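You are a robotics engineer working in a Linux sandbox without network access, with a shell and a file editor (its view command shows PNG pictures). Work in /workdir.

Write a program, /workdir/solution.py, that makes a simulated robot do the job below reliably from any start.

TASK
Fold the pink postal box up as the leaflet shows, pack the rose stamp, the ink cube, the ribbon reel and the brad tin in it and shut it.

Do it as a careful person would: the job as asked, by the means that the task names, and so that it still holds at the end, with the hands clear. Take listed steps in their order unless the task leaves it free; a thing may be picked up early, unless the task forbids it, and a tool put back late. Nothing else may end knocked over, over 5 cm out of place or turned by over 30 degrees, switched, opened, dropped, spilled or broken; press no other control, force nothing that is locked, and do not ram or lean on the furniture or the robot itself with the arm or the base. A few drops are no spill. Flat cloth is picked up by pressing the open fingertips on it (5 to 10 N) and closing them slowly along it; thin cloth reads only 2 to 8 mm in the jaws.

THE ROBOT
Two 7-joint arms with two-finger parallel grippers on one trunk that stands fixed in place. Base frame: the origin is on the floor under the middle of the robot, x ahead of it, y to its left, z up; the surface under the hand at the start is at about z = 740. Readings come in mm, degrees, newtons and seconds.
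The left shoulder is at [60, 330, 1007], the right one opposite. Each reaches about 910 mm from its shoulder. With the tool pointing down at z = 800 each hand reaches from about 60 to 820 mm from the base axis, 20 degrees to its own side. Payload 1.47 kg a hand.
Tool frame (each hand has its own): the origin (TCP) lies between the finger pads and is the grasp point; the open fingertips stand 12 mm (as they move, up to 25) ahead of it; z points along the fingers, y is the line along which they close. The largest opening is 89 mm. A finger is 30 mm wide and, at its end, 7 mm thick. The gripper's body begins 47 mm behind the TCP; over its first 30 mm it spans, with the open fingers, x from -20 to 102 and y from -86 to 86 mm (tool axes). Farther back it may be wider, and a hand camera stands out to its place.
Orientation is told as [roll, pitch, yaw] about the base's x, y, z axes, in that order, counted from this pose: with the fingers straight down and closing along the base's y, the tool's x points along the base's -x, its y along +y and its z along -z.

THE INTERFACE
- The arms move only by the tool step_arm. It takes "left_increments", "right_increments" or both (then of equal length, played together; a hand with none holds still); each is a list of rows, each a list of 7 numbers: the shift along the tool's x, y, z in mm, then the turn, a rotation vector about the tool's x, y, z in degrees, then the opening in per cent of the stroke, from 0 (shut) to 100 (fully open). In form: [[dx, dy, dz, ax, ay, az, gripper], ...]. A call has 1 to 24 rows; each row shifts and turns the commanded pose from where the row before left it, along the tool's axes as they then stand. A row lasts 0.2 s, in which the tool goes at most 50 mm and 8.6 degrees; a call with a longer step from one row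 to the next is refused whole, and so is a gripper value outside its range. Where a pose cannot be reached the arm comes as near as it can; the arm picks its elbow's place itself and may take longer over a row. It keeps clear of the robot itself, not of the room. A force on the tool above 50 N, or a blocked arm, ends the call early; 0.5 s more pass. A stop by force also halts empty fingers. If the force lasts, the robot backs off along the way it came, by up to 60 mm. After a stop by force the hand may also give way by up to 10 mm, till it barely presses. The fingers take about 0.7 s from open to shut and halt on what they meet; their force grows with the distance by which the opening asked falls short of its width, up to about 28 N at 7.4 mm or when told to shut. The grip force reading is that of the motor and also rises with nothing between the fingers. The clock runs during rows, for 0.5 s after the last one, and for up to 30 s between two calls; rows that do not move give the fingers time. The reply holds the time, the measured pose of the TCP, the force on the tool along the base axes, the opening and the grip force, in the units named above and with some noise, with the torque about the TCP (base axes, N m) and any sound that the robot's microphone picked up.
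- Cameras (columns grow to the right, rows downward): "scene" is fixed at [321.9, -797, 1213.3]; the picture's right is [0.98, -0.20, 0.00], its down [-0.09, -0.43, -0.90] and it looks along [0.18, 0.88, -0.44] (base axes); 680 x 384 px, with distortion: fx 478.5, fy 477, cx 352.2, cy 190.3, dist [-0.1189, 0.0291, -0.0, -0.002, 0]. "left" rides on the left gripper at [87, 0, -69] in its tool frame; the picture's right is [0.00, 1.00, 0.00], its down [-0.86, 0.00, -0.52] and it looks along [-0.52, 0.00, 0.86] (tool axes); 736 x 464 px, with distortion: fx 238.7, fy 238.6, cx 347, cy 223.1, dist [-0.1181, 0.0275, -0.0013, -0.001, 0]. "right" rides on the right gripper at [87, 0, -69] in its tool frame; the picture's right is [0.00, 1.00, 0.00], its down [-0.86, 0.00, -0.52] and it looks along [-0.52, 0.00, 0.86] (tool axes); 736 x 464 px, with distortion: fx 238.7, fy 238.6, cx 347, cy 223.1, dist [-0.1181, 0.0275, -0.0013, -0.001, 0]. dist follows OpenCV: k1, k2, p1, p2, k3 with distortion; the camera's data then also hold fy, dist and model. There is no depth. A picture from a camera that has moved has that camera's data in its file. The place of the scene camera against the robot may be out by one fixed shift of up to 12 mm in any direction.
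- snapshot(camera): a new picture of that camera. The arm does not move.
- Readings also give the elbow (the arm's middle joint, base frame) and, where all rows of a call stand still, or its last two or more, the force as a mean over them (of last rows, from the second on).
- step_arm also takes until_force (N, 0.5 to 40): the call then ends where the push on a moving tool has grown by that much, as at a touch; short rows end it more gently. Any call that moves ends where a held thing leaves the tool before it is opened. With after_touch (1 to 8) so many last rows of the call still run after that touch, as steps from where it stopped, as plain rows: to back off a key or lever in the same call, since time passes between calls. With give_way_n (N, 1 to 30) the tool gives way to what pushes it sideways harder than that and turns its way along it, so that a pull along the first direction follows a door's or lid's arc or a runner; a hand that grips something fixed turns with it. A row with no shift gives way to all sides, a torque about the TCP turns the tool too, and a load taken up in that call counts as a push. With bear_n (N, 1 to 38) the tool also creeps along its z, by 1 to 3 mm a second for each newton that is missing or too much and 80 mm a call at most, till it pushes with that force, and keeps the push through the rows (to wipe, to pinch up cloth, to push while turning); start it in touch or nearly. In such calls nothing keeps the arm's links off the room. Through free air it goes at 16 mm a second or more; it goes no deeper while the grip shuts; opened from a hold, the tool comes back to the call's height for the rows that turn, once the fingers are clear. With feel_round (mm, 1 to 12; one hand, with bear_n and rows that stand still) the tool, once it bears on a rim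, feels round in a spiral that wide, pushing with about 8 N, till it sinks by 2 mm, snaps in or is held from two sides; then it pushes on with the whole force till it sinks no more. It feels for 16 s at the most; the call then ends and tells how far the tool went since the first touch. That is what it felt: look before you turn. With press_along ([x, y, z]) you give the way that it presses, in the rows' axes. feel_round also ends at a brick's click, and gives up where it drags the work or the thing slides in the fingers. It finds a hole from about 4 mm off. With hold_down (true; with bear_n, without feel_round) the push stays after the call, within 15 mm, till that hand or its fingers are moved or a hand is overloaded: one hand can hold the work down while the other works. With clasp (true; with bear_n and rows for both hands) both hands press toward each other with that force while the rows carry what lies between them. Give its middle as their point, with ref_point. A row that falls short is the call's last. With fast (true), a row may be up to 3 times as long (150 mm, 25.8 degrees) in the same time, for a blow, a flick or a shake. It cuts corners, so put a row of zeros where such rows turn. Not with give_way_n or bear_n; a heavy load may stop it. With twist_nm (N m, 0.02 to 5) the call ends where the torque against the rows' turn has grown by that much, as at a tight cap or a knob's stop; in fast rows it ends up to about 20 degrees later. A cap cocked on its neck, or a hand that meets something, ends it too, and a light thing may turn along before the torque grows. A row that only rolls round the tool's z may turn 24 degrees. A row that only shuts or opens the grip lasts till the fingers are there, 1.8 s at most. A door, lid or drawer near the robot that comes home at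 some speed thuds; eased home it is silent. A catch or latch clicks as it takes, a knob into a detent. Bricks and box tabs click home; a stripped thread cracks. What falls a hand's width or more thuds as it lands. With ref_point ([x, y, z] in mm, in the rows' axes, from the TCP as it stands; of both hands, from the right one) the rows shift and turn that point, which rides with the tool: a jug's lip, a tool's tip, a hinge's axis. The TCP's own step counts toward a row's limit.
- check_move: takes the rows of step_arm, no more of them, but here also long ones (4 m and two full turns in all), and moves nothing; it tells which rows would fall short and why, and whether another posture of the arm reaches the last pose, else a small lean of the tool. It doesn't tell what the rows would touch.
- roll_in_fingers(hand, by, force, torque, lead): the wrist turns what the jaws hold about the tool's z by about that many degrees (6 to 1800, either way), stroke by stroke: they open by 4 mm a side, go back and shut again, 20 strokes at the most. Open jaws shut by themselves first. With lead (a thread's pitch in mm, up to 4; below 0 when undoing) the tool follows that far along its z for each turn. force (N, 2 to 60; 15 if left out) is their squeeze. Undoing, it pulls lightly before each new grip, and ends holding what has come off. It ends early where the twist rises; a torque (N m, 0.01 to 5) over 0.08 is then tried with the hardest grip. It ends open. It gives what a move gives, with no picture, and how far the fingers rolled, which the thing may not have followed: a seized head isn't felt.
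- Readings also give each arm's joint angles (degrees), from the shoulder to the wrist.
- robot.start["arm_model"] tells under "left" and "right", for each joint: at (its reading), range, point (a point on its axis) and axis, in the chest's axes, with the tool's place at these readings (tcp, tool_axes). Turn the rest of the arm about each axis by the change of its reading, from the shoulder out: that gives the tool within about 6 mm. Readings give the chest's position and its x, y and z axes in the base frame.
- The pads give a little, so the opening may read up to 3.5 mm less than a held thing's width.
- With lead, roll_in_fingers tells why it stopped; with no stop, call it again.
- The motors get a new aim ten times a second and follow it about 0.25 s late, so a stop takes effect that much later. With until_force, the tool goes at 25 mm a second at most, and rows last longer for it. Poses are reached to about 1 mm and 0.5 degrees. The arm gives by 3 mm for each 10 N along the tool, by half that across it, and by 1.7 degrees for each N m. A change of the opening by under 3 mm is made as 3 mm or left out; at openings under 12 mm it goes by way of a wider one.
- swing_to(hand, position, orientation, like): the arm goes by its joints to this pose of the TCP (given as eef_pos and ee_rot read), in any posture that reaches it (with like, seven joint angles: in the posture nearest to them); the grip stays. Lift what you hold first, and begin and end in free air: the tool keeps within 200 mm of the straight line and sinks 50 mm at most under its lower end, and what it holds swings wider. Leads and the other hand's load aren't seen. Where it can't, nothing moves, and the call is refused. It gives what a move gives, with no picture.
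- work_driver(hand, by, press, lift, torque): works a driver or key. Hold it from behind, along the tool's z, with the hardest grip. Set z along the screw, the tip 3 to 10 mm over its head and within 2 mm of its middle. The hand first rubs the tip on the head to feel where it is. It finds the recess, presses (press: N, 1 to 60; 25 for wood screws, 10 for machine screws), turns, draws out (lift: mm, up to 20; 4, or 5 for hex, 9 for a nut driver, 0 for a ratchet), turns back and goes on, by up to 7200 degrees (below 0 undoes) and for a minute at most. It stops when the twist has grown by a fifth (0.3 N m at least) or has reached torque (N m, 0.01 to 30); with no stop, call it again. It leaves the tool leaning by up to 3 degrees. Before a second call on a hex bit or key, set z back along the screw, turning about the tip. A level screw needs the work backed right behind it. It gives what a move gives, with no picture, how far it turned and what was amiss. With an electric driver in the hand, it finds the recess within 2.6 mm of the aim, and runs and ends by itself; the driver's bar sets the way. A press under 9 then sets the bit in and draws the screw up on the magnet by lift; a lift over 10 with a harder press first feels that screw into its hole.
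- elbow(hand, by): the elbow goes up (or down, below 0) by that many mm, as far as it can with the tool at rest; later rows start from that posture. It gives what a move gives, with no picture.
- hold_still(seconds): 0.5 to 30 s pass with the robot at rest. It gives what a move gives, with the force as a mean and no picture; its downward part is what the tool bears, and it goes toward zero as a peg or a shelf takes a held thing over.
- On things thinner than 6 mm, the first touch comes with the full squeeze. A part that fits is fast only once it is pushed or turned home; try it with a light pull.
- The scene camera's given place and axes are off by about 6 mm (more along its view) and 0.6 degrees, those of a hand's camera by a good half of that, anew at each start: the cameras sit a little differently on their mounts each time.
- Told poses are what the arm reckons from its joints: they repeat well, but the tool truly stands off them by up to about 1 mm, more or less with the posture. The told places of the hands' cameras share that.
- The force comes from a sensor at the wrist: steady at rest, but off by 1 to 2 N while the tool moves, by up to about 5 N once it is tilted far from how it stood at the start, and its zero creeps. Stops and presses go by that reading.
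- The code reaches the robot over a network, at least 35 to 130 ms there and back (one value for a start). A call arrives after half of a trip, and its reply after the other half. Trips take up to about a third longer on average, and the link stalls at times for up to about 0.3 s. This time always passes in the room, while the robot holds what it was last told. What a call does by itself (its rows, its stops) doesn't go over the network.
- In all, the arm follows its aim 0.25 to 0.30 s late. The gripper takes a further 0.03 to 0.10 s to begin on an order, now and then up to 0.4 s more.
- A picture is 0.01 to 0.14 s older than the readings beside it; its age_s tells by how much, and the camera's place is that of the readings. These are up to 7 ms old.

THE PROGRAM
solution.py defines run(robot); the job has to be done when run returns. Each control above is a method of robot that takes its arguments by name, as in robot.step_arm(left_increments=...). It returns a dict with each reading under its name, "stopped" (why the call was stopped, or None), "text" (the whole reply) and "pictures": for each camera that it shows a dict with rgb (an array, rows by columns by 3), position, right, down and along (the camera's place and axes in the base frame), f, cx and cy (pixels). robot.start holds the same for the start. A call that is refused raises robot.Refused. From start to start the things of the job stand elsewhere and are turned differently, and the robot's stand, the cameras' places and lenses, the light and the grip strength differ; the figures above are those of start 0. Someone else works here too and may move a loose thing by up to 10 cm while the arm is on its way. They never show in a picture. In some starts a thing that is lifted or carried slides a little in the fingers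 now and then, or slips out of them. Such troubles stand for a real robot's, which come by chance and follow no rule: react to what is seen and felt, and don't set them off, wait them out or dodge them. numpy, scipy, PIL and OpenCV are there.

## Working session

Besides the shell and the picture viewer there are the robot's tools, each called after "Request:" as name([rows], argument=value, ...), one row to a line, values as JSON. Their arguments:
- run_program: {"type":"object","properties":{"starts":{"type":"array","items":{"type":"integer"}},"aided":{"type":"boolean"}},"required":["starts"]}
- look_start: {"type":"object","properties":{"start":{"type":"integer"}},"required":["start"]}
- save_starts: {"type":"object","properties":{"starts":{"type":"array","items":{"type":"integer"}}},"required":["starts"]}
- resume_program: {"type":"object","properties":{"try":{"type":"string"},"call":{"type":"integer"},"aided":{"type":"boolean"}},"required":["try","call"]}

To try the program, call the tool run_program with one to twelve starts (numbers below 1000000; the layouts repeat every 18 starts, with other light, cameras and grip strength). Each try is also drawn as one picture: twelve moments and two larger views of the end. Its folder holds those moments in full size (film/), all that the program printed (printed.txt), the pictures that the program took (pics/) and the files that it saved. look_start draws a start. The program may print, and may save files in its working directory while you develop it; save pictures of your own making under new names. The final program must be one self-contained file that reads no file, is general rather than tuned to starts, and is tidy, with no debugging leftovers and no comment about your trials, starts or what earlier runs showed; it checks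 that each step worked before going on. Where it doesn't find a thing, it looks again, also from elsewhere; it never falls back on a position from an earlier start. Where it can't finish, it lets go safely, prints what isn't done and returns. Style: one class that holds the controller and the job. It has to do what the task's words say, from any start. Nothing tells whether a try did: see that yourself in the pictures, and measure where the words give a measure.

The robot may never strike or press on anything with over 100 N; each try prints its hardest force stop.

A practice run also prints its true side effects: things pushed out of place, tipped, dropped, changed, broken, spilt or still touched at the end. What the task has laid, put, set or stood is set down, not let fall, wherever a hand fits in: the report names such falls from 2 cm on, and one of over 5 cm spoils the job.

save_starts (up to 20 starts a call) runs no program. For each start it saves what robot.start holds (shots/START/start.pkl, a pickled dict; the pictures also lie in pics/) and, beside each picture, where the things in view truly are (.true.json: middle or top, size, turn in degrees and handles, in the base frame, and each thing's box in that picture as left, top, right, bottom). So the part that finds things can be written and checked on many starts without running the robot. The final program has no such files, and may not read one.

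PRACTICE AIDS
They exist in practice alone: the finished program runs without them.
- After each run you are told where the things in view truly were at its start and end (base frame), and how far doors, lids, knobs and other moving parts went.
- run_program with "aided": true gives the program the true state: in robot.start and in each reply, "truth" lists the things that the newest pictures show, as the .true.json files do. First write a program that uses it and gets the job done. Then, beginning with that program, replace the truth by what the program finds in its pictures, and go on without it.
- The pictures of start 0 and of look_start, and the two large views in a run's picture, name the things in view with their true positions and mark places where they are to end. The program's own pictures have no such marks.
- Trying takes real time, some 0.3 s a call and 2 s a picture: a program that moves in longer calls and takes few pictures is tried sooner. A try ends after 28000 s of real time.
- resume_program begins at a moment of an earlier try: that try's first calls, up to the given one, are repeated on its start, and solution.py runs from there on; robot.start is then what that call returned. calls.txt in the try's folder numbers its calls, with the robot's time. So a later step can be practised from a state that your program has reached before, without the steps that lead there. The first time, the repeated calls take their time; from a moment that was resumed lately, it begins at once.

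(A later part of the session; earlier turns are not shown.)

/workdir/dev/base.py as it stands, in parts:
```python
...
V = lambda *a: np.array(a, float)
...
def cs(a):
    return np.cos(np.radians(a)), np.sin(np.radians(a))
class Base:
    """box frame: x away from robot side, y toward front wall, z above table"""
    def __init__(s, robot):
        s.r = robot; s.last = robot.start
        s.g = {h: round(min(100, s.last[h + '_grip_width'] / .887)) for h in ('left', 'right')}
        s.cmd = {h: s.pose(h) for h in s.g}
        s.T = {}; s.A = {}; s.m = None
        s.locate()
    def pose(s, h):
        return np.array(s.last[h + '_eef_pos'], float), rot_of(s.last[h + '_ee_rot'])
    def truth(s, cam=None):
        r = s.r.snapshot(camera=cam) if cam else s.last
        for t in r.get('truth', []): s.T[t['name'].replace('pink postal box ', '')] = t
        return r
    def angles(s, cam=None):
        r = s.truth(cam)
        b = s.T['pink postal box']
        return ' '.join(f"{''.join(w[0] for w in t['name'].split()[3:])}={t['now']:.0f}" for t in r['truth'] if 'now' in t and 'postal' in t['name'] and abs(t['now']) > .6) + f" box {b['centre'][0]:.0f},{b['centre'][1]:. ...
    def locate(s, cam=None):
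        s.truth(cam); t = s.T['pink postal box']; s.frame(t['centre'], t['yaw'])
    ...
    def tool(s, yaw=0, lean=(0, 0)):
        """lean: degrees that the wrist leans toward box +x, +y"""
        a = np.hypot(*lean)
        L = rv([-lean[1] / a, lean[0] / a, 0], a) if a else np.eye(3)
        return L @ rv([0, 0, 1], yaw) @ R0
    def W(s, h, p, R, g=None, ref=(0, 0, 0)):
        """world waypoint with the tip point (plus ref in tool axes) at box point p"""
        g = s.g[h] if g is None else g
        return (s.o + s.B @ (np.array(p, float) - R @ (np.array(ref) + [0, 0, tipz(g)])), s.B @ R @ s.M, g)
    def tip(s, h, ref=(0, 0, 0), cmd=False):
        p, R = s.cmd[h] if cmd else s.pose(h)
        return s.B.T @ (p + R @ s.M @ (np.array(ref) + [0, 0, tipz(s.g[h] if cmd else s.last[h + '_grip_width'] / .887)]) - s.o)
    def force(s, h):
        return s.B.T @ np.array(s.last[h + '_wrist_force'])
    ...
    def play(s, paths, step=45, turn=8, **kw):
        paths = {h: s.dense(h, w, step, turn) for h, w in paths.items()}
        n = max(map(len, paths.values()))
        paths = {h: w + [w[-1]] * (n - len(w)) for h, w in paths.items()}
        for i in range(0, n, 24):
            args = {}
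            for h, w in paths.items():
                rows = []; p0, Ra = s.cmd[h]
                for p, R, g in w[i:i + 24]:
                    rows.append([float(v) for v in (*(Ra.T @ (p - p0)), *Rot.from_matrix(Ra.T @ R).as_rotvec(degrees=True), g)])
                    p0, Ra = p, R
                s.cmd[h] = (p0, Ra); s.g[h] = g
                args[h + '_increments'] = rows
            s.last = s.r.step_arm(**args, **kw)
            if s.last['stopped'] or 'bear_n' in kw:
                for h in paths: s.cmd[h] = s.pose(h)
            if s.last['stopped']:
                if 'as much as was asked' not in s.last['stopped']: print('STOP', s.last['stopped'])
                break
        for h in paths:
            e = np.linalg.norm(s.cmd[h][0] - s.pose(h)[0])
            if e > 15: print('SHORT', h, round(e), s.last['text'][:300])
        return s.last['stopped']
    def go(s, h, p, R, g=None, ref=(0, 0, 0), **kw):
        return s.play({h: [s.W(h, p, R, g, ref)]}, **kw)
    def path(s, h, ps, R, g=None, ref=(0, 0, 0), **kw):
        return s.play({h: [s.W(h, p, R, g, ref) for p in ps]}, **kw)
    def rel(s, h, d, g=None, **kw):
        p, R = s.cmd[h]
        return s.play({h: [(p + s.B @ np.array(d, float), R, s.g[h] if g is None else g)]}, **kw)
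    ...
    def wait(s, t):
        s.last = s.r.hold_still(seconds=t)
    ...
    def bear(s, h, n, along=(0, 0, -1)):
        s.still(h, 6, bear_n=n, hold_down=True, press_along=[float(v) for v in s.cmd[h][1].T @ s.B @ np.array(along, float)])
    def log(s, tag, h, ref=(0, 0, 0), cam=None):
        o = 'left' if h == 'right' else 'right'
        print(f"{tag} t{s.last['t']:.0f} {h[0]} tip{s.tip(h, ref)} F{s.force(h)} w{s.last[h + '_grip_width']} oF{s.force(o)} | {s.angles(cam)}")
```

View /workdir/pics/top.png

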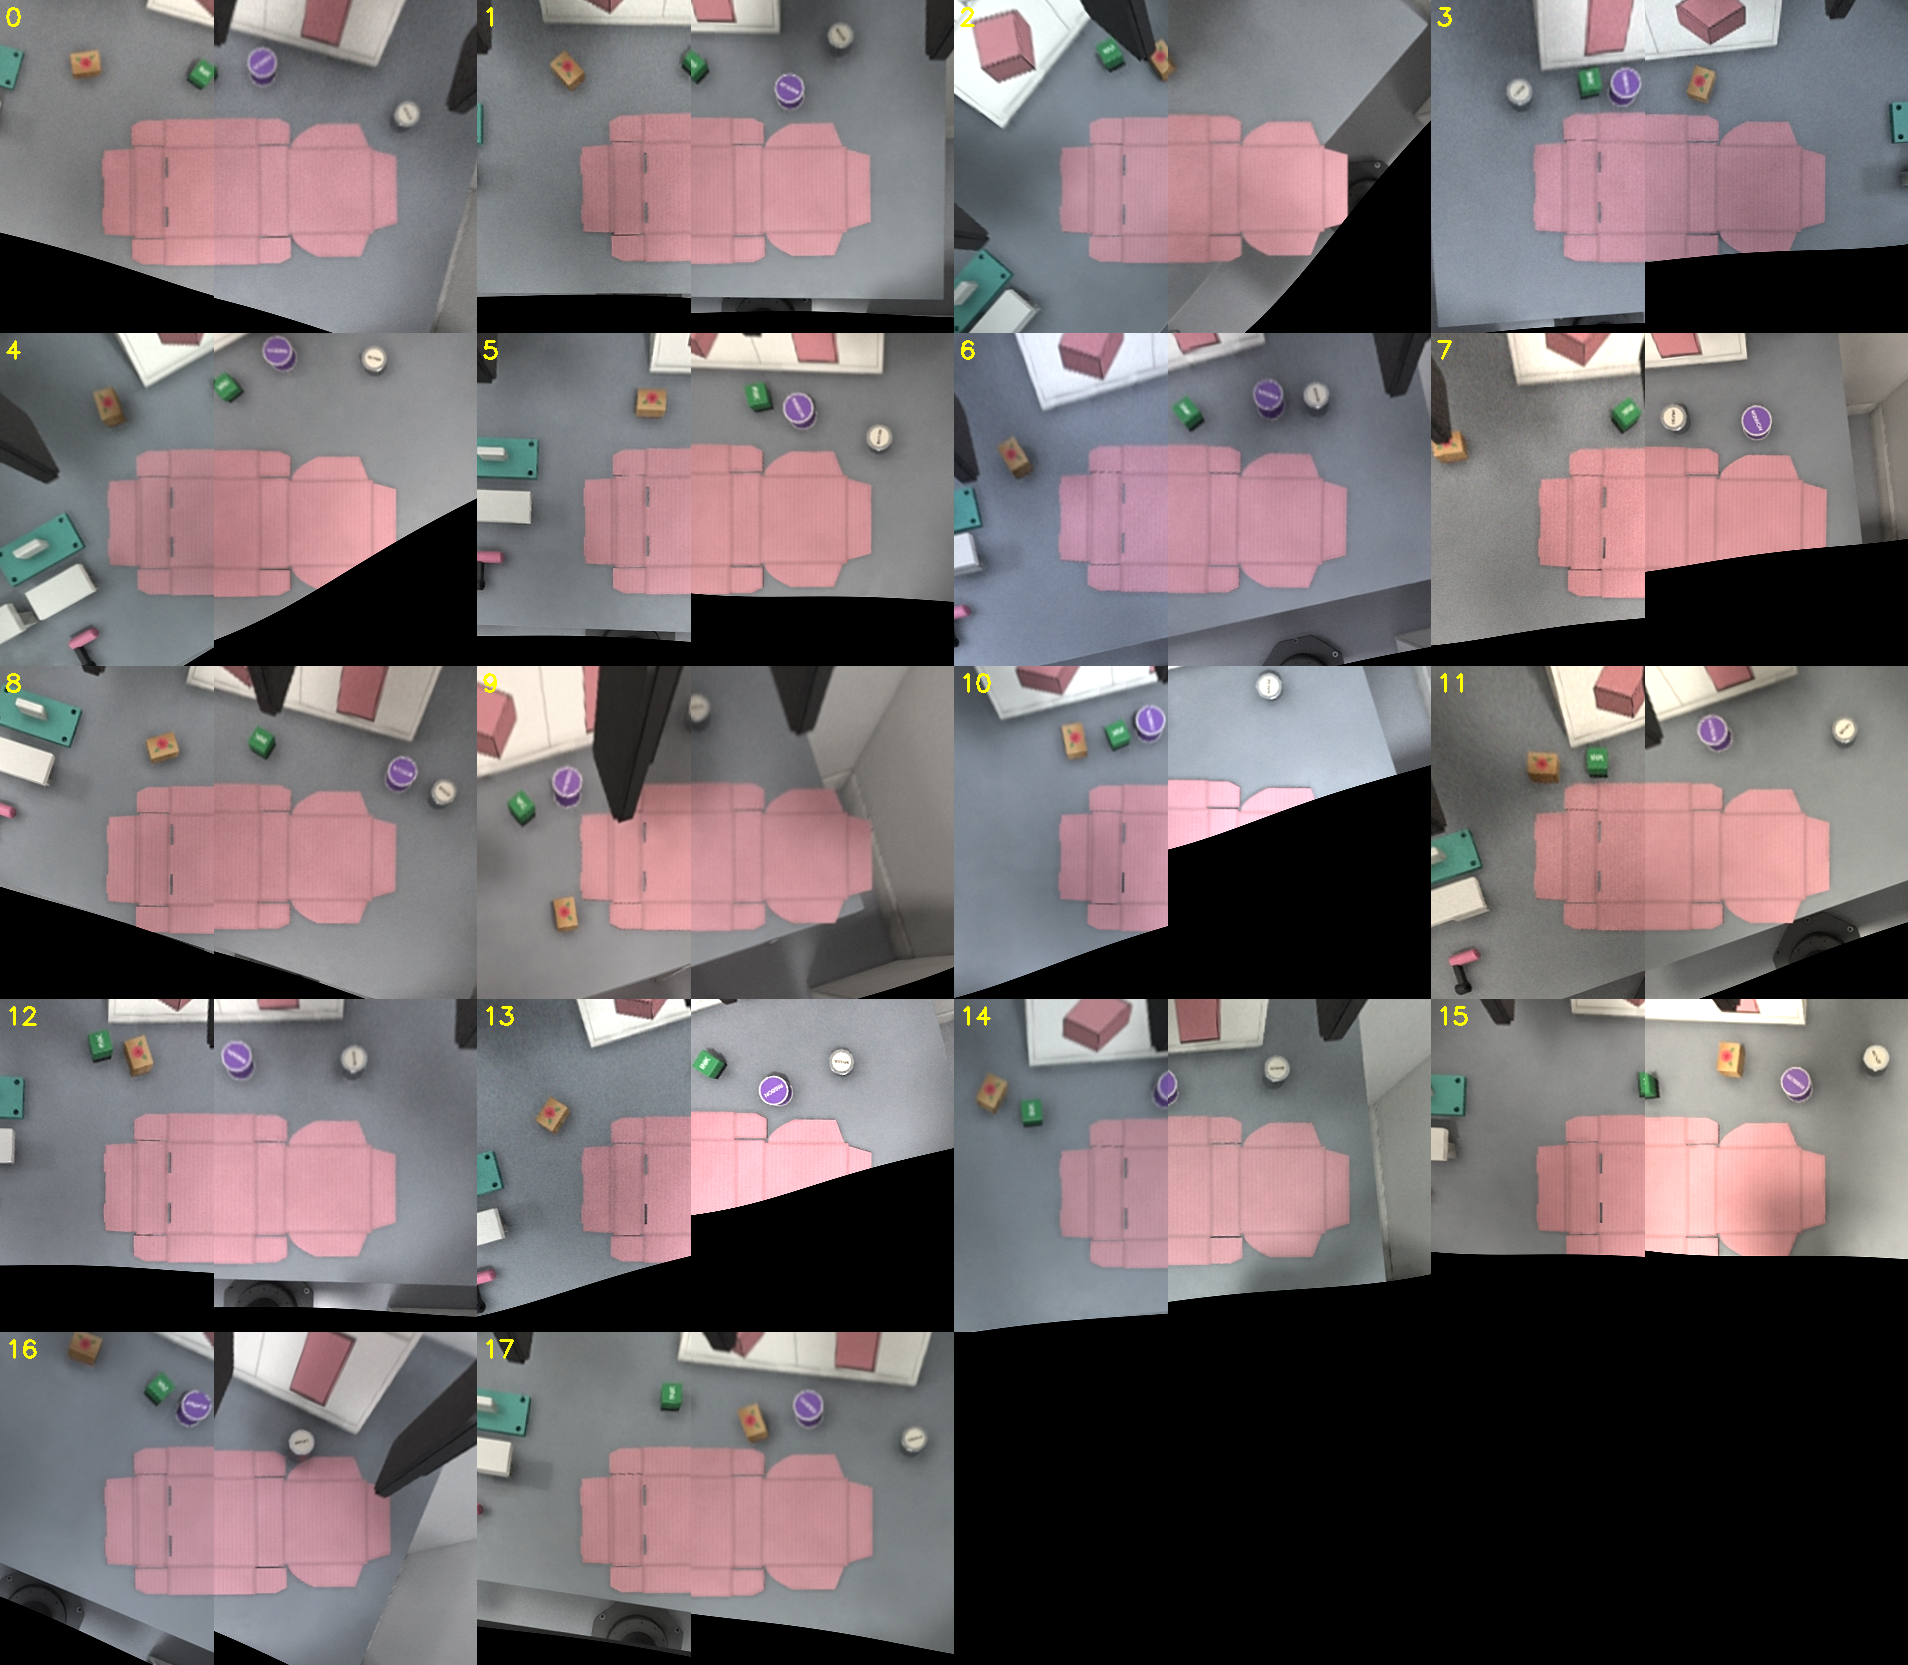

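```bash
cd /workdir; python3 - <<'E'
s=open('dev/base.py').read()
s=s.replace('''        r = s.truth(cam)
        b = s.T['pink postal box']
        return ' '.join(f"{''.join(w[0] for w in t['name'].split()[3:])}={t['now']:.0f}" for t in r['truth'] if''','''        seen = {}
        for c in (['left', 'right', 'scene'] if cam == 'all' else [cam]):
            seen.update({t['name']: t for t in s.truth(c)['truth']})
        b = s.T['pink postal box']
        return ' '.join(f"{''.join(w[0] for w in t['name'].split()[3:]).replace('l','lid',t['name'].endswith('lid'))}={t['now']:.0f}" for _, t in sorted(seen.items()) if''')
s=s.replace("if e > 15: print('SHORT', h, round(e), s.last['text'][:300])","if e > 15: print('SHORT', h, round(e), s.last['text'].split('chest axes')[-1][60:300].replace('\\n', ' '))")
s+='''
    # ---- primitives
    def hold(s, h, xy, side, push=(0, 0), lean=40):
        R = s.tool(0, (0, lean * side))
        s.path(h, [[*xy, 70], [*xy, 12]], R, 0)
        s.rel(h, [0, 0, -16], step=4, until_force=3)
        s.bear(h, 30, (-0.3, 0.1 * side, -1))
    def panel(s, h, hinge, out, R):
        """returns tip(t, z): waypoint with the finger's face t mm outward of the hinge, tip at z"""
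        out = V(*out, 0); a = R.T @ -out
        ref = V(15 * np.sign(a[0]), 0, 0) if abs(a[0]) > .7 else V(0, 7 * np.sign(a[1]), 0)
        return (lambda t, z: s.W(h, V(*hinge, z) + out * t, R, 0, ref)), out, ref
    def lift(s, h, hinge, out, r, R, N=10, top=32, high=80):
        at, out, ref = s.panel(h, hinge, out, R)
        s.play({h: [at(r + 6, high), at(r + 6, 5)]})
        for k in range(3):
            s.rel(h, [0, 0, -9], step=3, until_force=2.5)
            z = s.tip(h, ref, True)[2] - .5
            s.play({h: [at(r - N / 1.5, z)]}, step=7)
            f = s.force(h) @ out; t = r - N / 1.5; s.log(' edge', h, ref)
            if abs(f - N) > 1.5:
                t -= np.clip((N - f) / 1.5, -6, 6); s.play({h: [at(t, z)]}); s.log(' edge', h, ref)
            arc = [at(t - r + (r - 2.5 * min(1, a / 10)) * cs(a)[0], z + (r - 3) * cs(a)[1]) for a in top * V(.1, .25, .44, .62, .81, 1)]
            s.play({h: arc}); s.log(' lift', h, ref)
            f = s.force(h) @ out
            s.play({h: [at(r + 7, z + (r - 3) * cs(top)[1]), at(r + 7, 5 if f < 3 else 1.5)]})
            if f > 3: return True
    def sweep(s, h, hinge, out, r, R, amax, hold, deep=14, back=50, r2=None):
        at, out, ref = s.panel(h, hinge, out, R); r2 = r2 or r - 14
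        def P(a, lead):
            c, n = cs(a)
            if a <= 90: return at(r * c + 1.5 * n - lead, max(1.5, 1.5 + r * n - np.interp(a, [0, 40, 90], [5, 6, deep])))
            q = np.interp(a, [90, 110], [r - deep, r2])
            return at(q * c + (1.5 - lead) * n, 1.5 + q * n - (1.5 - lead) * c)
        s.play({h: [P(a, np.interp(a, [6, 30, 60], [5, 5, 2])) for a in [6, 14, 22, 30, 40, 50, 62, 75, 90, *np.linspace(90, amax, int((amax - 90) / 12) + 2)[1:]]]})
        s.log(' over', h, ref)
        s.wait(hold); s.log(' held', h, ref)
        s.play({h: [P(a, 0) for a in np.linspace(amax, back, 6)[1:]] + [at(r * cs(back)[0] + 6, 75)]})
    def ear(s, h, sx, sy, emax, hold, R):
        H = V(85 * sx, 78.3 * sy)
        def P(e, z=17):
            c, n = cs(e); d = V(-sx * n, sy * c); nn = V(sx * c, sy * n)
            return [*(H + d * 36 + nn * (1.5 + 15 * abs(c) + 12 * abs(n))), z]
        s.path(h, [P(-25, 80), P(-25)] + [P(e) for e in np.linspace(0, emax, 11)], R, 0); s.log(' ear', h)
        s.wait(hold); s.log(' held', h)
        s.path(h, [P(e) for e in np.linspace(emax, 65, 5)[1:]] + [P(65, 80)], R, 0)
'''
open('dev/base.py','w').write(s)
E
cat > dev/e.py <<'E'
def run(robot):
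    b = Base(robot); F, K = b.F, b.K
    R = b.tool(0, (0, -10))
    b.play({F: [b.W(F, [0, 25, 120], b.tool(0, (0, 40)), 0)], K: [b.W(K, [-150, -30, 120], R, 0)]})
    b.hold(F, (0, 25), 1); b.log('hold', F)
    for sx in (-1, 1):
        b.locate()
        if not b.lift(K, (81.5 * sx, -30), (sx, 0), 51, R): return
        b.log('free', K); b.locate()
        b.sweep(K, (81.5 * sx, -30), (sx, 0), 51, R, 138, 8); b.log('side', K)
    for sx, e in ((1, 165), (-1, 180)):
        b.locate(); b.ear(K, sx, -1, e, 5, R); b.log('ear', K)
    b.rel(K, [0, -50, 100]); b.log('end', K, cam='all')
E
cat dev/base.py dev/e.py > solution.py
```

```text
(no output)
```

Request:
run_program(starts=[0], aided=true)

```text
start 0: the program ran to its end; ended at 26 s after 20 calls; force stops 0; side effects: kit box is still touched; picture: runs/019_start0/film.png
truly, at the start (base frame, mm): pink postal box middle [439.0, -4.0, 741.0], turned -164.0 degrees; rose stamp middle [595.0, 272.0, 750.0], turned 115.0 degrees; pink postal box inside top [440.0, -6.0, 743.0], turned -164.0 degrees; ink cube middle [636.0, 68.0, 750.0], turned -111.0 degrees; ribbon reel middle [673.0, -29.0, 750.0], turned 141.0 degrees; brad tin middle [655.0, -295.0, 750.0], turned -135.0 degrees; pink postal box back wall middle [469.0, -107.0, 741.0], turned to -0.0 degrees (shut 90.0, open 0.0); pink postal box right back ear middle [366.0, -137.0, 741.0], turned to 0.0 degrees (shut 90.0, open 0.0); pink postal box lid middle [498.0, -205.0, 741.0], turned to 0.0 degrees (shut 90.0, open 0.0); pink postal box right lid wing middle [406.0, -235.0, 741.0], turned to 0.0 degrees (shut 90.0, open 0.0); pink postal box inner wall middle [393.0, 154.0, 741.0], turned to -0.0 degrees (shut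 90.0, open 0.0); pink postal box left back ear middle [572.0, -77.0, 741.0], turned to 0.0 degrees (shut 90.0, open 0.0); pink postal box right side middle [336.0, -34.0, 741.0], turned to -0.0 degrees (shut 90.0, open 0.0); pink postal box wall top middle [401.0, 126.0, 741.0], turned to -0.0 degrees (shut 90.0, open 0.0); pink postal box left front ear middle [511.0, 129.0, 741.0], turned to -0.0 degrees (shut 90.0, open 0.0); pink postal box left lid wing middle [592.0, -181.0, 741.0], turned to 0.0 degrees (shut 90.0, open 0.0)
truly, at the end (base frame, mm): pink postal box middle [441.0, -5.0, 741.0], turned -163.0 degrees; rose stamp middle [595.0, 272.0, 750.0], turned 115.0 degrees; pink postal box inside top [441.0, -7.0, 743.0], turned -163.0 degrees; ink cube middle [636.0, 68.0, 750.0], turned -111.0 degrees; ribbon reel middle [673.0, -29.0, 750.0], turned 141.0 degrees; brad tin middle [655.0, -295.0, 750.0], turned -135.0 degrees; pink postal box right side middle [338.0, -36.0, 741.0], turned to 0.0 degrees (shut 90.0, open 0.0); pink postal box front wall middle [410.0, 98.0, 741.0], turned to 0.0 degrees (shut 90.0, open 0.0); pink postal box right back ear middle [369.0, -138.0, 742.0], turned to 0.0 degrees (shut 90.0, open 0.0); pink postal box wall top middle [401.0, 125.0, 742.0], turned to -0.0 degrees (shut 90.0, open 0.0); pink postal box left side middle [543.0, 26.0, 742.0], turned to 0.1 degrees (shut 90.0, open 0.0); pink postal box inner wall middle [393.0, 153.0, 742.0], turned to -0.0 degrees (shut 90.0, open 0.0); pink postal box right front ear middle [307.0, 67.0, 742.0], turned to 0.0 degrees (shut 90.0, open 0.0); pink postal box left front ear middle [512.0, 129.0, 742.0], turned to 0.0 degrees (shut 90.0, open 0.0); pink postal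 box back wall middle [472.0, -108.0, 741.0], turned to 0.0 degrees (shut 90.0, open 0.0); pink postal box left back ear middle [574.0, -76.0, 742.0], turned to 0.0 degrees (shut 90.0, open 0.0)
truly, parts that move: pink postal box back wall turns from 90 (shut) to 0 (open) degrees: -0 at the start, -0 to -0 on the way, 0 at the end; pink postal box right back ear turns from 90 (shut) to 0 (open) degrees: 0 at the start, 0 to 0 on the way, 0 at the end; pink postal box lid turns from 90 (shut) to 0 (open) degrees: 0 at the start, 0 to 0 on the way, 0 at the end; pink postal box right lid wing turns from 90 (shut) to 0 (open) degrees: 0 at the start, 0 to 0 on the way, 0 at the end; pink postal box inner wall turns from 90 (shut) to 0 (open) degrees: -0 at the start, -0 to -0 on the way, -0 at the end; pink postal box left back ear turns from 90 (shut) to 0 (open) degrees: 0 at the start, 0 to 0 on the way, 0 at the end; pink postal box right side turns from 90 (shut) to 0 (open) degrees: -0 at the start, -0 to 0.2 on the way, 0 at the end; pink postal box wall top turns from 90 (shut) to 0 (open) degrees: -0 at the start, -0 to -0 on the way, -0 at the end
hold t6 l tip[-0.6 24.9  4.9] F[-0.1  7.2 32.7] w0.0 oF[0.1 0.2 0. ] |  box 439,-5,741 -164 t0
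 edge t10 r tip[-131.7  -29.4    0.1] F[-15.9  -2.1  17.7] w0.0 oF[ 0.2  7.4 32.8] |  box 439,-5,741 -164 t0
 edge t11 r tip[-131.7  -29.3    0.2] F[-8.5 -0.3 11.6] w0.0 oF[ 0.5  6.4 31.9] |  box 439,-5,741 -164 t0
 lift t13 r tip[-119.4  -30.    24.6] F[ 0.3 -0.1 -0.3] w0.0 oF[ 0.3  6.  32. ] |  box 440,-5,741 -163 t0
 edge t16 r tip[-131.2  -30.6    0.3] F[-15.5  -5.1  18.3] w0.0 oF[ 1.4  5.9 31.3] |  box 440,-5,741 -163 t0
 edge t17 r tip[-131.2  -30.6    0.4] F[-7.7 -2.1 11.1] w0.0 oF[ 1.2  5.8 31.4] |  box 440,-5,741 -163 t0
 lift t19 r tip[-118.9  -29.5   24.9] F[-0.1  0.2 -0.1] w0.0 oF[ 1.   5.9 31.8] |  box 440,-5,741 -163 t0
 edge t22 r tip[-131.4  -29.8    0.3] F[-13.5  -3.9  15.6] w0.0 oF[ 1.4  5.3 31. ] |  box 440,-5,741 -163 t0
 edge t23 r tip[-131.4  -29.8    0.4] F[-11.   -4.2  13.5] w0.0 oF[ 1.4  5.2 31.1] |  box 440,-5,741 -163 t0
 lift t24 r tip[-118.   -29.7   24.8] F[-0.1  0.3 -0.5] w0.0 oF[ 1.2  4.5 30.9] |  box 441,-5,741 -163 t0
```

```bash
cd /workdir; python3 - <<'E'
s=open('dev/base.py').read()
s=s.replace("s.T = {}; s.A = {}; s.m = None","s.T = {}; s.rec = []; s.m = None")
s=s.replace('''            if s.last['stopped'] or 'bear_n' in kw:
''','''            if not s.last['stopped'] and 'bear_n' not in kw:
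                for h in paths: s.rec.append((h, s.cmd[h], s.pose(h), s.last[h + '_wrist_force'], s.last[h + '_moment'], s.last[h + '_joint angles']))
            if s.last['stopped'] or 'bear_n' in kw:
''')
a=s.index("    def lift("); b=s.index("    def sweep(")
s=s[:a]+'''    def give(s, h, f):
        """box-frame deflection under box-frame force f on the tool"""
        r = s.B.T @ (s.cmd[h][0] - V(60, 330 if h == 'left' else -330, 0)); r[2] = 0; r /= np.linalg.norm(r)
        Q = np.array([r, np.cross([0, 0, 1], r), [0, 0, 1]])
        return Q.T @ np.array([[.75, 0, .27], [0, .6, 0], [.27, 0, .31]]) @ Q @ f
    def lift(s, h, hinge, out, r, R, N=14, top=34, high=80):
        at, out, ref = s.panel(h, hinge, out, R)
        s.play({h: [at(r + 6, high), at(r + 6, 5)]})
        def load(w, n, up):
            return (w[0] - s.B @ s.give(h, out * n + V(0, 0, up)), w[1], w[2])
        for k in range(3):
            s.rel(h, [0, 0, -9], step=3, until_force=2.5)
            z = s.tip(h, ref, True)[2]
            s.play({h: [load(at(r, z), 0, 3), load(at(r, z), N * .7, 4)]}); s.log(' edge', h, ref)
            t = (s.tip(h, ref) - V(*hinge, 0)) @ out
            arc = [load(at(t, z), N, 2)] + [load(at(t - r + r * cs(a)[0] - a / 12, z + r * cs(a)[1]), N * (1 - a / 100), -3) for a in top * V(.15, .4, .7, 1)]
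            s.play({h: arc}); s.log(' lift', h, ref)
            f = s.force(h) @ out
            s.play({h: [at(r + 7, z + (r - 3) * cs(top)[1]), at(r + 7, 5 if f < 3 else 1.5)]})
            if f > 3: return True
            N += 2
'''+s[b:]
s+='''
def run(robot):
    import pickle
    b = Base(robot)
    try: job(b, robot, b.F, b.K)
    finally: pickle.dump(b.rec, open('rec.pkl', 'wb'))
'''
open('dev/base.py','w').write(s)
e=open('dev/e.py').read().replace("def run(robot):\n    b = Base(robot); F, K = b.F, b.K\n","def job(b, robot, F, K):\n")
open('dev/e.py','w').write(e)
E
cat dev/base.py dev/e.py > solution.py
```

```text
(no output)
```

Request:
run_program(starts=[0], aided=true)

```text
start 0: the program ran to its end; ended at 93 s after 46 calls; force stops 0; side effects: kit box is still touched; picture: runs/020_start0/film.png
truly, at the start (base frame, mm): pink postal box middle [439.0, -4.0, 741.0], turned -164.0 degrees; rose stamp middle [595.0, 272.0, 750.0], turned 115.0 degrees; pink postal box inside top [440.0, -6.0, 743.0], turned -164.0 degrees; ink cube middle [636.0, 68.0, 750.0], turned -111.0 degrees; ribbon reel middle [673.0, -29.0, 750.0], turned 141.0 degrees; brad tin middle [655.0, -295.0, 750.0], turned -135.0 degrees; pink postal box back wall middle [469.0, -107.0, 741.0], turned to -0.0 degrees (shut 90.0, open 0.0); pink postal box right back ear middle [366.0, -137.0, 741.0], turned to 0.0 degrees (shut 90.0, open 0.0); pink postal box lid middle [498.0, -205.0, 741.0], turned to 0.0 degrees (shut 90.0, open 0.0); pink postal box right lid wing middle [406.0, -235.0, 741.0], turned to 0.0 degrees (shut 90.0, open 0.0); pink postal box inner wall middle [393.0, 154.0, 741.0], turned to -0.0 degrees (shut 90.0, open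 0.0); pink postal box left back ear middle [572.0, -77.0, 741.0], turned to 0.0 degrees (shut 90.0, open 0.0); pink postal box right side middle [336.0, -34.0, 741.0], turned to -0.0 degrees (shut 90.0, open 0.0); pink postal box wall top middle [401.0, 126.0, 741.0], turned to -0.0 degrees (shut 90.0, open 0.0); pink postal box left front ear middle [511.0, 129.0, 741.0], turned to -0.0 degrees (shut 90.0, open 0.0); pink postal box left lid wing middle [592.0, -181.0, 741.0], turned to 0.0 degrees (shut 90.0, open 0.0)
truly, at the end (base frame, mm): pink postal box middle [437.0, -9.0, 741.0], turned -165.0 degrees; rose stamp middle [595.0, 272.0, 750.0], turned 115.0 degrees; pink postal box inside top [437.0, -11.0, 743.0], turned -165.0 degrees; ink cube middle [636.0, 68.0, 750.0], turned -111.0 degrees; ribbon reel middle [673.0, -29.0, 750.0], turned 141.0 degrees; brad tin middle [655.0, -295.0, 750.0], turned -135.0 degrees; pink postal box front wall middle [410.0, 95.0, 742.0], turned to 0.3 degrees (shut 90.0, open 0.0); pink postal box wall top middle [402.0, 123.0, 742.0], turned to -0.0 degrees (shut 90.0, open 0.0); pink postal box left side middle [523.0, 13.0, 766.0], turned to 73.4 degrees (shut 90.0, open 0.0); pink postal box right side middle [347.0, -32.0, 765.0], turned to 65.6 degrees (shut 90.0, open 0.0); pink postal box left front ear middle [496.0, 118.0, 766.0], turned to -1.4 degrees (shut 90.0, open 0.0); pink postal box right front ear middle [320.0, 72.0, 765.0], turned to -0.5 degrees (shut 90.0, open 0.0); pink postal box inner wall middle [395.0, 150.0, 742.0], turned to -0.0 degrees (shut 90.0, open 0.0); pink postal box right back ear middle [390.0, -96.0, 776.0], turned to 101.1 degrees (shut 90.0, open 0.0); pink postal box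 left back ear middle [515.0, -67.0, 774.0], turned to 94.3 degrees (shut 90.0, open 0.0); pink postal box back wall middle [463.0, -113.0, 741.0], turned to 0.1 degrees (shut 90.0, open 0.0)
truly, parts that move: pink postal box back wall turns from 90 (shut) to 0 (open) degrees: -0 at the start, -0 to 0.1 on the way, 0.1 at the end; pink postal box right back ear turns from 90 (shut) to 0 (open) degrees: 0 at the start, -7.8 to 172 on the way, 101.1 at the end; pink postal box lid turns from 90 (shut) to 0 (open) degrees: 0 at the start, 0 to 0 on the way, 0 at the end; pink postal box right lid wing turns from 90 (shut) to 0 (open) degrees: 0 at the start, 0 to 0 on the way, 0 at the end; pink postal box inner wall turns from 90 (shut) to 0 (open) degrees: -0 at the start, -0 to -0 on the way, -0 at the end; pink postal box left back ear turns from 90 (shut) to 0 (open) degrees: 0 at the start, -1.4 to 161.7 on the way, 94.3 at the end; pink postal box right side turns from 90 (shut) to 0 (open) degrees: -0 at the start, -0 to 138.4 on the way, 65.6 at the end; pink postal box wall top turns from 90 (shut) to 0 (open) degrees: -0 at the start, -0 to -0 on the way, -0 at the end
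=11 box 446,-3,741 -162 t0
 over t26 r tip[-56.  -30.1  26.4] F[-6.1 -1.3  6.6] w0.0 oF[ 5.2  2.6 28.8] | rbe=-5 rfe=-5 rs=137 box 446,-3,741 -162 t0
 held t35 r tip[-55.6 -30.2  26.1] F[-5.4 -0.5  4.9] w0.0 oF[ 5.2  2.7 29.1] | rbe=-8 rfe=-8 rs=138 box 446,-3,741 -162 t0
side t36 r tip[-136.1  -30.1   75.3] F[ 0.3 -0.6  0.3] w0.0 oF[ 5.   3.2 29.5] | rs=82 box 446,-3,741 -162 t0
 edge t41 r tip[130.  -32.4   0.5] F[8.5 0.1 2.2] w0.0 oF[ 3.2  2.7 29.6] | rs=82 box 444,-5,741 -162 t0
 lift t43 r tip[112.2 -31.3  27.4] F[-0.2 -0.2  0.4] w0.0 oF[ 0.   2.6 30.5] | fw=1 rs=82 box 441,-6,741 -163 t0
 edge t46 r tip[126.3 -30.4   0.4] F[ 3.4 -0.   5.5] w0.0 oF[-0.   2.2 29.9] | fw=1 rs=81 box 441,-6,741 -163 t0
 lift t48 r tip[107.6 -30.7  26.6] F[ 0.3 -0.1  0.1] w0.0 oF[-2.5  2.5 31.3] | fw=1 ls=4 rs=81 box 438,-8,741 -164 t0
 edge t52 r tip[125.7 -30.6   0.3] F[ 3.4 -0.   5.4] w0.0 oF[-2.8  2.5 32.9] | fw=1 ls=4 rs=81 box 438,-8,741 -164 t0
 lift t53 r tip[110.3 -32.7  27.4] F[ 7.4 -1.2  0.1] w0.0 oF[-3.5  1.8 33.3] | fw=1 ls=36 rs=81 box 436,-9,741 -165 t0
free t54 r tip[155.  -30.    1.6] F[ 0.5 -0.4  0.1] w0.0 oF[-4.   1.6 33.2] | fw=1 ls=13 rs=81 box 436,-9,741 -165 t0
 over t58 r tip[ 55.9 -30.2  28.9] F[2.5 0.1 4. ] w0.0 oF[-3.9  1.3 33. ] | lbe=-1 lfe=-1 ls=135 rs=81 box 436,-9,741 -165 t0
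 held t66 r tip[ 55.8 -30.3  28.7] F[ 2.2 -0.3  3.9] w0.0 oF[-3.9  1.3 32.9] | lbe=-1 lfe=-1 ls=135 rs=81 box 436,-9,741 -165 t0
side t68 r tip[135.7 -31.4  74.3] F[ 0.  -0.3 -0.1] w0.0 oF[-3.6  1.2 32.8] | lbe=-1 lfe=-1 ls=80 rs=81 box 436,-9,741 -165 t0
 ear t72 r tip[ 57.7 -49.1  16.8] F[-0.6 -0.6  0. ] w0.0 oF[-3.6  0.9 32.7] | lbe=162 lfe=-1 ls=74 rs=81 box 436,-9,741 -165 t0
 held t77 r tip[ 57.6 -49.2  17. ] F[-0.5 -0.5  0.3] w0.0 oF[-3.4  1.2 32.8] | lbe=161 lfe=-1 ls=73 rs=81 box 436,-9,741 -165 t0
ear t79 r tip[  60.7 -110.2   79.9] F[-0.   0.2 -0.1] w0.0 oF[-3.4  1.2 32.9] | lbe=94 lfe=-1 ls=73 rs=81 box 436,-9,741 -165 t0
 ear t83 r tip[-67.4 -42.3  16.8] F[ 2.  -1.4  1. ] w0.0 oF[-3.3  1.2 33. ] | lbe=94 lfe=-1 ls=73 rbe=172 rs=62 box 436,-9,741 -165 t0
 held t89 r tip[-67.7 -42.1  16.7] F[ 2.3 -1.6  1.6] w0.0 oF[-3.2  1.1 32.7] | lbe=94 lfe=-1 ls=73 rbe=172 rs=61 box 437,-9,741 -165 t0
ear t90 r tip[ -60.  -110.    79.8] F[ 0.1 -0.3  0.4] w0.0 oF[-2.9  1.2 32.7] | lbe=94 lfe=-1 ls=73 rbe=101 rs=66 box 437,-9,741 -165 t0
end t92 r tip[ -59.4 -159.4  179.8] F[ 0.1 -0.2 -0.1] w0.0 oF[-3.   0.4 32.1] | lbe=94 lfe=-1 ls=73 rbe=101 rs=66 box 437,-9,741 -165 t0
```

```bash
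cd /workdir; head -8 runs/020_start0/printed.txt; cat > dev/arm.py <<'E'
import numpy as np, pickle
from scipy.spatial.transform import Rotation as Rot
M = pickle.load(open('/workdir/shots/0/start.pkl','rb'))['arm_model']
def fk(h, q):
    m = M[h]; R = np.eye(3); t = np.array([0, 0, 1007.0]); P = []; A = []
    for a, p, q0, qi in zip(m['axis'], m['point'], m['at'], q):
        a = R @ np.array(a); p = R @ np.array(p) + t
        D = Rot.from_rotvec(a * np.radians(qi - q0)).as_matrix()
        R = D @ R; t = D @ (t - p) + p; P.append(p); A.append(a)
    return R @ np.array(m['tcp']) + t, R @ np.array(m['tool_axes']).T, np.array(P), np.array(A)
E
python3 - <<'E'
import sys; sys.path.insert(0,'dev')
from arm import *
np.set_printoptions(suppress=True,precision=2,linewidth=200)
rec=pickle.load(open('runs/020_start0/rec.pkl','rb'))
for h,(pc,Rc),(pm,Rm),F,Mo,q in rec:
    F=np.array(F)
    if np.linalg.norm(F)>1.5 or np.linalg.norm(pm-pc)>1.5:
        print(h[0],F,np.array(Mo),'d',pm-pc,'r',Rot.from_matrix(Rm@Rc.T).as_rotvec(degrees=True),np.round(pm),np.round(q))
e=np.array([pm-pc for h,(pc,Rc),(pm,Rm),F,Mo,q in rec if np.linalg.norm(F)<1]); print(e.mean(0),e.std(0),len(e))
E
```

```text
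hold t6 l tip[-0.6 24.9  4.9] F[-0.1  7.2 32.7] w0.0 oF[0.1 0.2 0. ] |  box 439,-5,741 -164 t0
 edge t10 r tip[-131.8  -30.4    0.5] F[-9.3 -0.9  6.8] w0.0 oF[ 0.5  6.  31.4] |  box 439,-5,741 -164 t0
 lift t12 r tip[-112.2  -29.7   31.9] F[ 0.1  0.1 -0.3] w0.0 oF[ 1.6  5.2 31.1] |  box 441,-5,741 -163 t0
 edge t15 r tip[-129.6  -30.1    0.5] F[-7.5 -0.8  2.7] w0.0 oF[ 2.2  4.5 30.3] |  box 441,-5,741 -163 t0
 lift t17 r tip[-110.   -29.6   32.7] F[0.1 0.1 0.1] w0.0 oF[ 3.5  4.3 30.3] | rs=1 box 443,-4,741 -162 t0
 edge t20 r tip[-127.2  -31.     0.8] F[-3.9 -1.7  0.5] w0.0 oF[ 3.4  3.2 29.6] |  box 443,-4,741 -162 t0
 lift t22 r tip[-115.4  -30.8   29.5] F[-16.3  -4.8   5.6] w0.0 oF[ 5.2  3.6 29.1] | rs=34 box 446,-3,741 -162 t0
free t23 r tip[-154.4  -30.1    1.6] F[0.1 0.1 0.2] w0.0 oF[ 5.2  3.6 29.1] | rs=11 box 446,-3,741 -162 t0
r [-8.7 -3.4  6.8] [-0.1   0.13  0.02] d [-4.74 -1.77 -0.95] r [-0.36  0.52  0.1 ] [308. -79. 765.] [ 148.  -10. -108.  156.    1.   17. -158.]
r [-7.  -2.8  2.7] [-0.02  0.08  0.01] d [-3.68 -1.34 -1.18] r [-0.23  0.45  0.1 ] [310. -78. 765.] [ 144.  -13. -107.  156.   -9.   18. -151.]
r [-3.3 -2.7  0.5] [-0.05  0.13  0.02] d [-2.11 -1.9  -1.2 ] r [-0.21  0.36  0.1 ] [312. -78. 765.] [ 144.  -13. -108.  156.   -9.   18. -151.]
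r [-14.3  -9.1   5.6] [-0.21  0.19 -0.01] d [-7.6  -4.1  -2.76] r [-0.84  1.11  0.31] [324. -74. 794.] [ 127.  -14.  -90.  152.   -9.   26. -151.]
r [-5.4 -3.1  6.6] [-0.03  0.01  0.  ] d [-2.08 -0.7   0.59] r [-0.28  0.22  0.1 ] [389. -58. 791.] [ 150.  -22. -116.  140.  -21.   30. -148.]
r [8.1 2.7 2.2] [ 0.05 -0.19 -0.03] d [ 5.74 -0.05  3.61] r [ 0.25 -0.76 -0.3 ] [595.   7. 765.] [ 168.  -64. -121.   86.  -50.   57. -142.]
r [3.2 1.  5.5] [0.01 0.   0.  ] d [2.72 1.12 4.15] r [ 0.54 -0.35  0.3 ] [591.   8. 765.] [ 168.  -64. -121.   87.  -50.   57. -143.]
r [3.2 1.  5.4] [-0.03  0.02  0.01] d [3.19 1.19 4.52] r [-0.07 -0.44 -0.3 ] [590.   7. 764.] [ 168.  -64. -121.   87.  -51.   58. -142.]
r [7.4 1.1 0.1] [ 0.03 -0.18 -0.04] d [ 4.53 -1.14  0.83] r [-0.13 -0.57 -0.5 ] [576.   0. 792.] [ 164.  -60. -118.   92.  -50.   58. -140.]
r [2.4 0.7 4. ] [ 0.02 -0.02  0.01] d [2.11 0.31 3.09] r [-0.12 -0.34 -0.3 ] [513. -24. 793.] [ 154.  -53. -114.  110.  -50.   51. -132.]
r [ 0.1 -0.3 -0.1] [0.03 0.01 0.  ] d [ 0.76 -1.13 -0.73] r [-0.29 -0.08 -0.2 ] [576.  -8. 838.] [ 162.  -56. -115.   92.  -46.   62. -140.]
r [ 2.3 -0.8  1. ] [-0.06 -0.03  0.01] d [ 1.02  0.4  -0.23] r [-0.26 -0.17 -0.2 ] [383. -71. 781.] [ 136.  -39. -105.  140.  -51.   37. -125.]
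r [ 0.2 -0.2 -0.1] [0.03 0.02 0.  ] d [ 0.49  1.42 -0.23] r [-0.29 -0.08 -0.2 ] [ 421. -182.  944.] [  96.  -46.  -68.  134.  -35.   67. -145.]
[ 0.13 -0.2  -0.16] [0.39 0.58 0.4 ] 21
```

```bash
cd /workdir; cat > dev/fitk.py <<'E'
import sys; sys.path.insert(0,'dev')
from arm import *
from scipy.optimize import nnls
np.set_printoptions(suppress=True,precision=2,linewidth=200)
rec=sum((pickle.load(open(f,'rb')) for f in sys.argv[1:]),[])
X=[];Y=[];I=[]
for h,(pc,Rc),(pm,Rm),F,Mo,q in rec:
    F=np.array(F)
    if np.linalg.norm(F)<2 or np.linalg.norm(pm-pc)>20: continue
    p,R,P,A=fk(h,q)
    Jv=np.cross(A,p-P)/1000; tau=Jv@F+A@np.array(Mo)
    X.append(np.c_[np.vstack([(Jv*tau[:,None]).T*1000,(A*tau[:,None]).T*57.3*2]),np.r_[F,0,0,0]])
    Y.append(np.r_[pm-pc,Rot.from_matrix(Rm@Rc.T).as_rotvec(degrees=True)*2]); I.append((h[0],F))
c,_=nnls(np.vstack(X),np.concatenate(Y)); print('k',1/np.maximum(c[:7],1e-5),c[7])
r=np.array([y-x@c for x,y in zip(X,Y)]); print(len(r),r.std(0),np.array(Y).std(0))
if len(r)<15:
    for i,y,e in zip(I,Y,r): print(i,y,e)
E
python3 dev/fitk.py runs/020_start0/rec.pkl
python3 - <<'E'
s=open('dev/base.py').read()
a=s.index("    def lift("); b=s.index("    def sweep(")
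s=s[:a]+'''    def lift(s, h, hinge, out, r, R, N=14, top=36, high=80, rows=1):
        at, out, ref = s.panel(h, hinge, out, R)
        z = 7 * abs(R[2, 1]) + 15 * abs(R[2, 0]) - .3
        def load(w, n, up):
            return (w[0] - s.B @ s.give(h, out * n + V(0, 0, up)), w[1], w[2])
        s.play({h: [at(r + 7, high), at(r + 7, 8)]})
        for k in range(3):
            s.play({h: [at(r + 6, z + 1), load(at(r + 4, z), 0, 3), load(at(r, z), 6, 5)]}); s.log(' edge', h, ref)
            t = (s.tip(h, ref) - V(*hinge, 0)) @ out
            arc = [load(at(t, z), N, 6), load(at(t, z), N, 4)] + [load(at(t - r + r * cs(a)[0] - a / 18, z + r * cs(a)[1]), N * (1 - a / 100), -3) for a in np.linspace(0, top, rows + 1)[1:]]
            s.play({h: arc}); s.log(' lift', h, ref)
            f = s.force(h) @ out
            s.play({h: [at(r + 7, z + r * cs(top)[1] - 4), at(r + 7, 5)]})
            if f > 3: return True
            r = t - 1
'''+s[b:]
s=s.replace("[[.75, 0, .27], [0, .6, 0], [.27, 0, .31]]","[[.6, 0, .26], [0, .6, 0], [.26, 0, zz]]").replace("r[2] = 0; r /= np.linalg.norm(r)\n","r[2] = 0; zz = np.interp(np.linalg.norm(r), [350, 640], [.27, .62]); r /= np.linalg.norm(r)\n")
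open('dev/base.py','w').write(s)
E
cat > dev/e.py <<'E'
def job(b, robot, F, K):
    lean = 0 if b.o[0] < 445 else -10
    R = b.tool(0, (0, lean)); R0_ = b.tool(0)
    b.play({F: [b.W(F, [0, 25, 120], b.tool(0, (0, 40)), 0)], K: [b.W(K, [-150, -30, 120], R, 0)]})
    b.hold(F, (0, 25), 1)
    for sx in (-1, 1):
        b.locate(); print('SIDE', sx, lean, b.lift(K, (81.5 * sx, -30), (sx, 0), 51, R), b.angles()); b.rel(K, [0, 0, 80])
    b.go(K, [-150, -245, 120], R); b.rel(F, [0, 0, 70]); b.locate()
    b.hold(F, (0, -190), 1)
    for sx, a in ((-1, 165), (1, 178)):
        b.locate(); ok = b.lift(K, (77 * sx, -245), (sx, 0), 43, R); print('WING', sx, ok, b.angles())
        if ok: b.locate(); b.sweep(K, (77 * sx, -245), (sx, 0), 43, R, a, 5); b.log('wing', K)
    b.locate(); ok = b.lift(K, (0, -285.5), (0, -1), 42.5, R0_); print('FLAP', ok, b.angles())
    if ok: b.locate(); b.sweep(K, (0, -285.5), (0, -1), 42.5, R0_, 165, 5, deep=9); b.log('flap', K)
E
cat dev/base.py dev/e.py > solution.py
```

```text
k [  1248.16   1018.21    872.38    878.14    192.99    354.45 100000.  ] 0.11079927691168642
11 [0.28 0.37 0.46 0.33 0.17 0.38] [4.03 1.49 2.39 0.66 1.09 0.52]
('r', array([-8.7, -3.4,  6.8])) [-4.74 -1.77 -0.95 -0.72  1.04  0.2 ] [-0.37 -0.45 -0.28 -0.19  0.21 -0.26]
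('r', array([-7. , -2.8,  2.7])) [-3.68 -1.34 -1.18 -0.47  0.91  0.2 ] [ 0.27  0.08 -0.06  0.05  0.15 -0.17]
('r', array([-3.3, -2.7,  0.5])) [-2.11 -1.9  -1.2  -0.41  0.71  0.2 ] [ 0.11 -0.46 -0.23 -0.01  0.2   0.09]
('r', array([-14.3,  -9.1,   5.6])) [-7.6  -4.1  -2.76 -1.68  2.22  0.61] [ 0.21  0.1   0.01 -0.35  0.55  0.1 ]
('r', array([-5.4, -3.1,  6.6])) [-2.08 -0.7   0.59 -0.57  0.45  0.2 ] [-0.13 -0.26  0.26 -0.34  0.16  0.03]
('r', array([8.1, 2.7, 2.2])) [ 5.74 -0.05  3.61  0.49 -1.52 -0.6 ] [ 0.21 -0.44 -0.2  -0.03 -0.05 -0.28]
('r', array([3.2, 1. , 5.5])) [ 2.72  1.12  4.15  1.07 -0.7   0.6 ] [-0.37 -0.    0.03  0.52  0.23  0.79]
('r', array([3.2, 1. , 5.4])) [ 3.19  1.19  4.52 -0.14 -0.88 -0.6 ] [ 0.15  0.12  0.5  -0.66  0.03 -0.42]
('r', array([7.4, 1.1, 0.1])) [ 4.53 -1.14  0.83 -0.27 -1.14 -1.  ] [-0.38 -0.11 -1.   -0.41  0.04 -0.67]
('r', array([2.4, 0.7, 4. ])) [ 2.11  0.31  3.09 -0.23 -0.68 -0.6 ] [-0.01 -0.59  0.7  -0.6  -0.06 -0.52]
('r', array([ 2.3, -0.8,  1. ])) [ 1.02  0.4  -0.23 -0.53 -0.35 -0.4 ] [-0.52  0.78 -0.68 -0.53 -0.07 -0.28]
```

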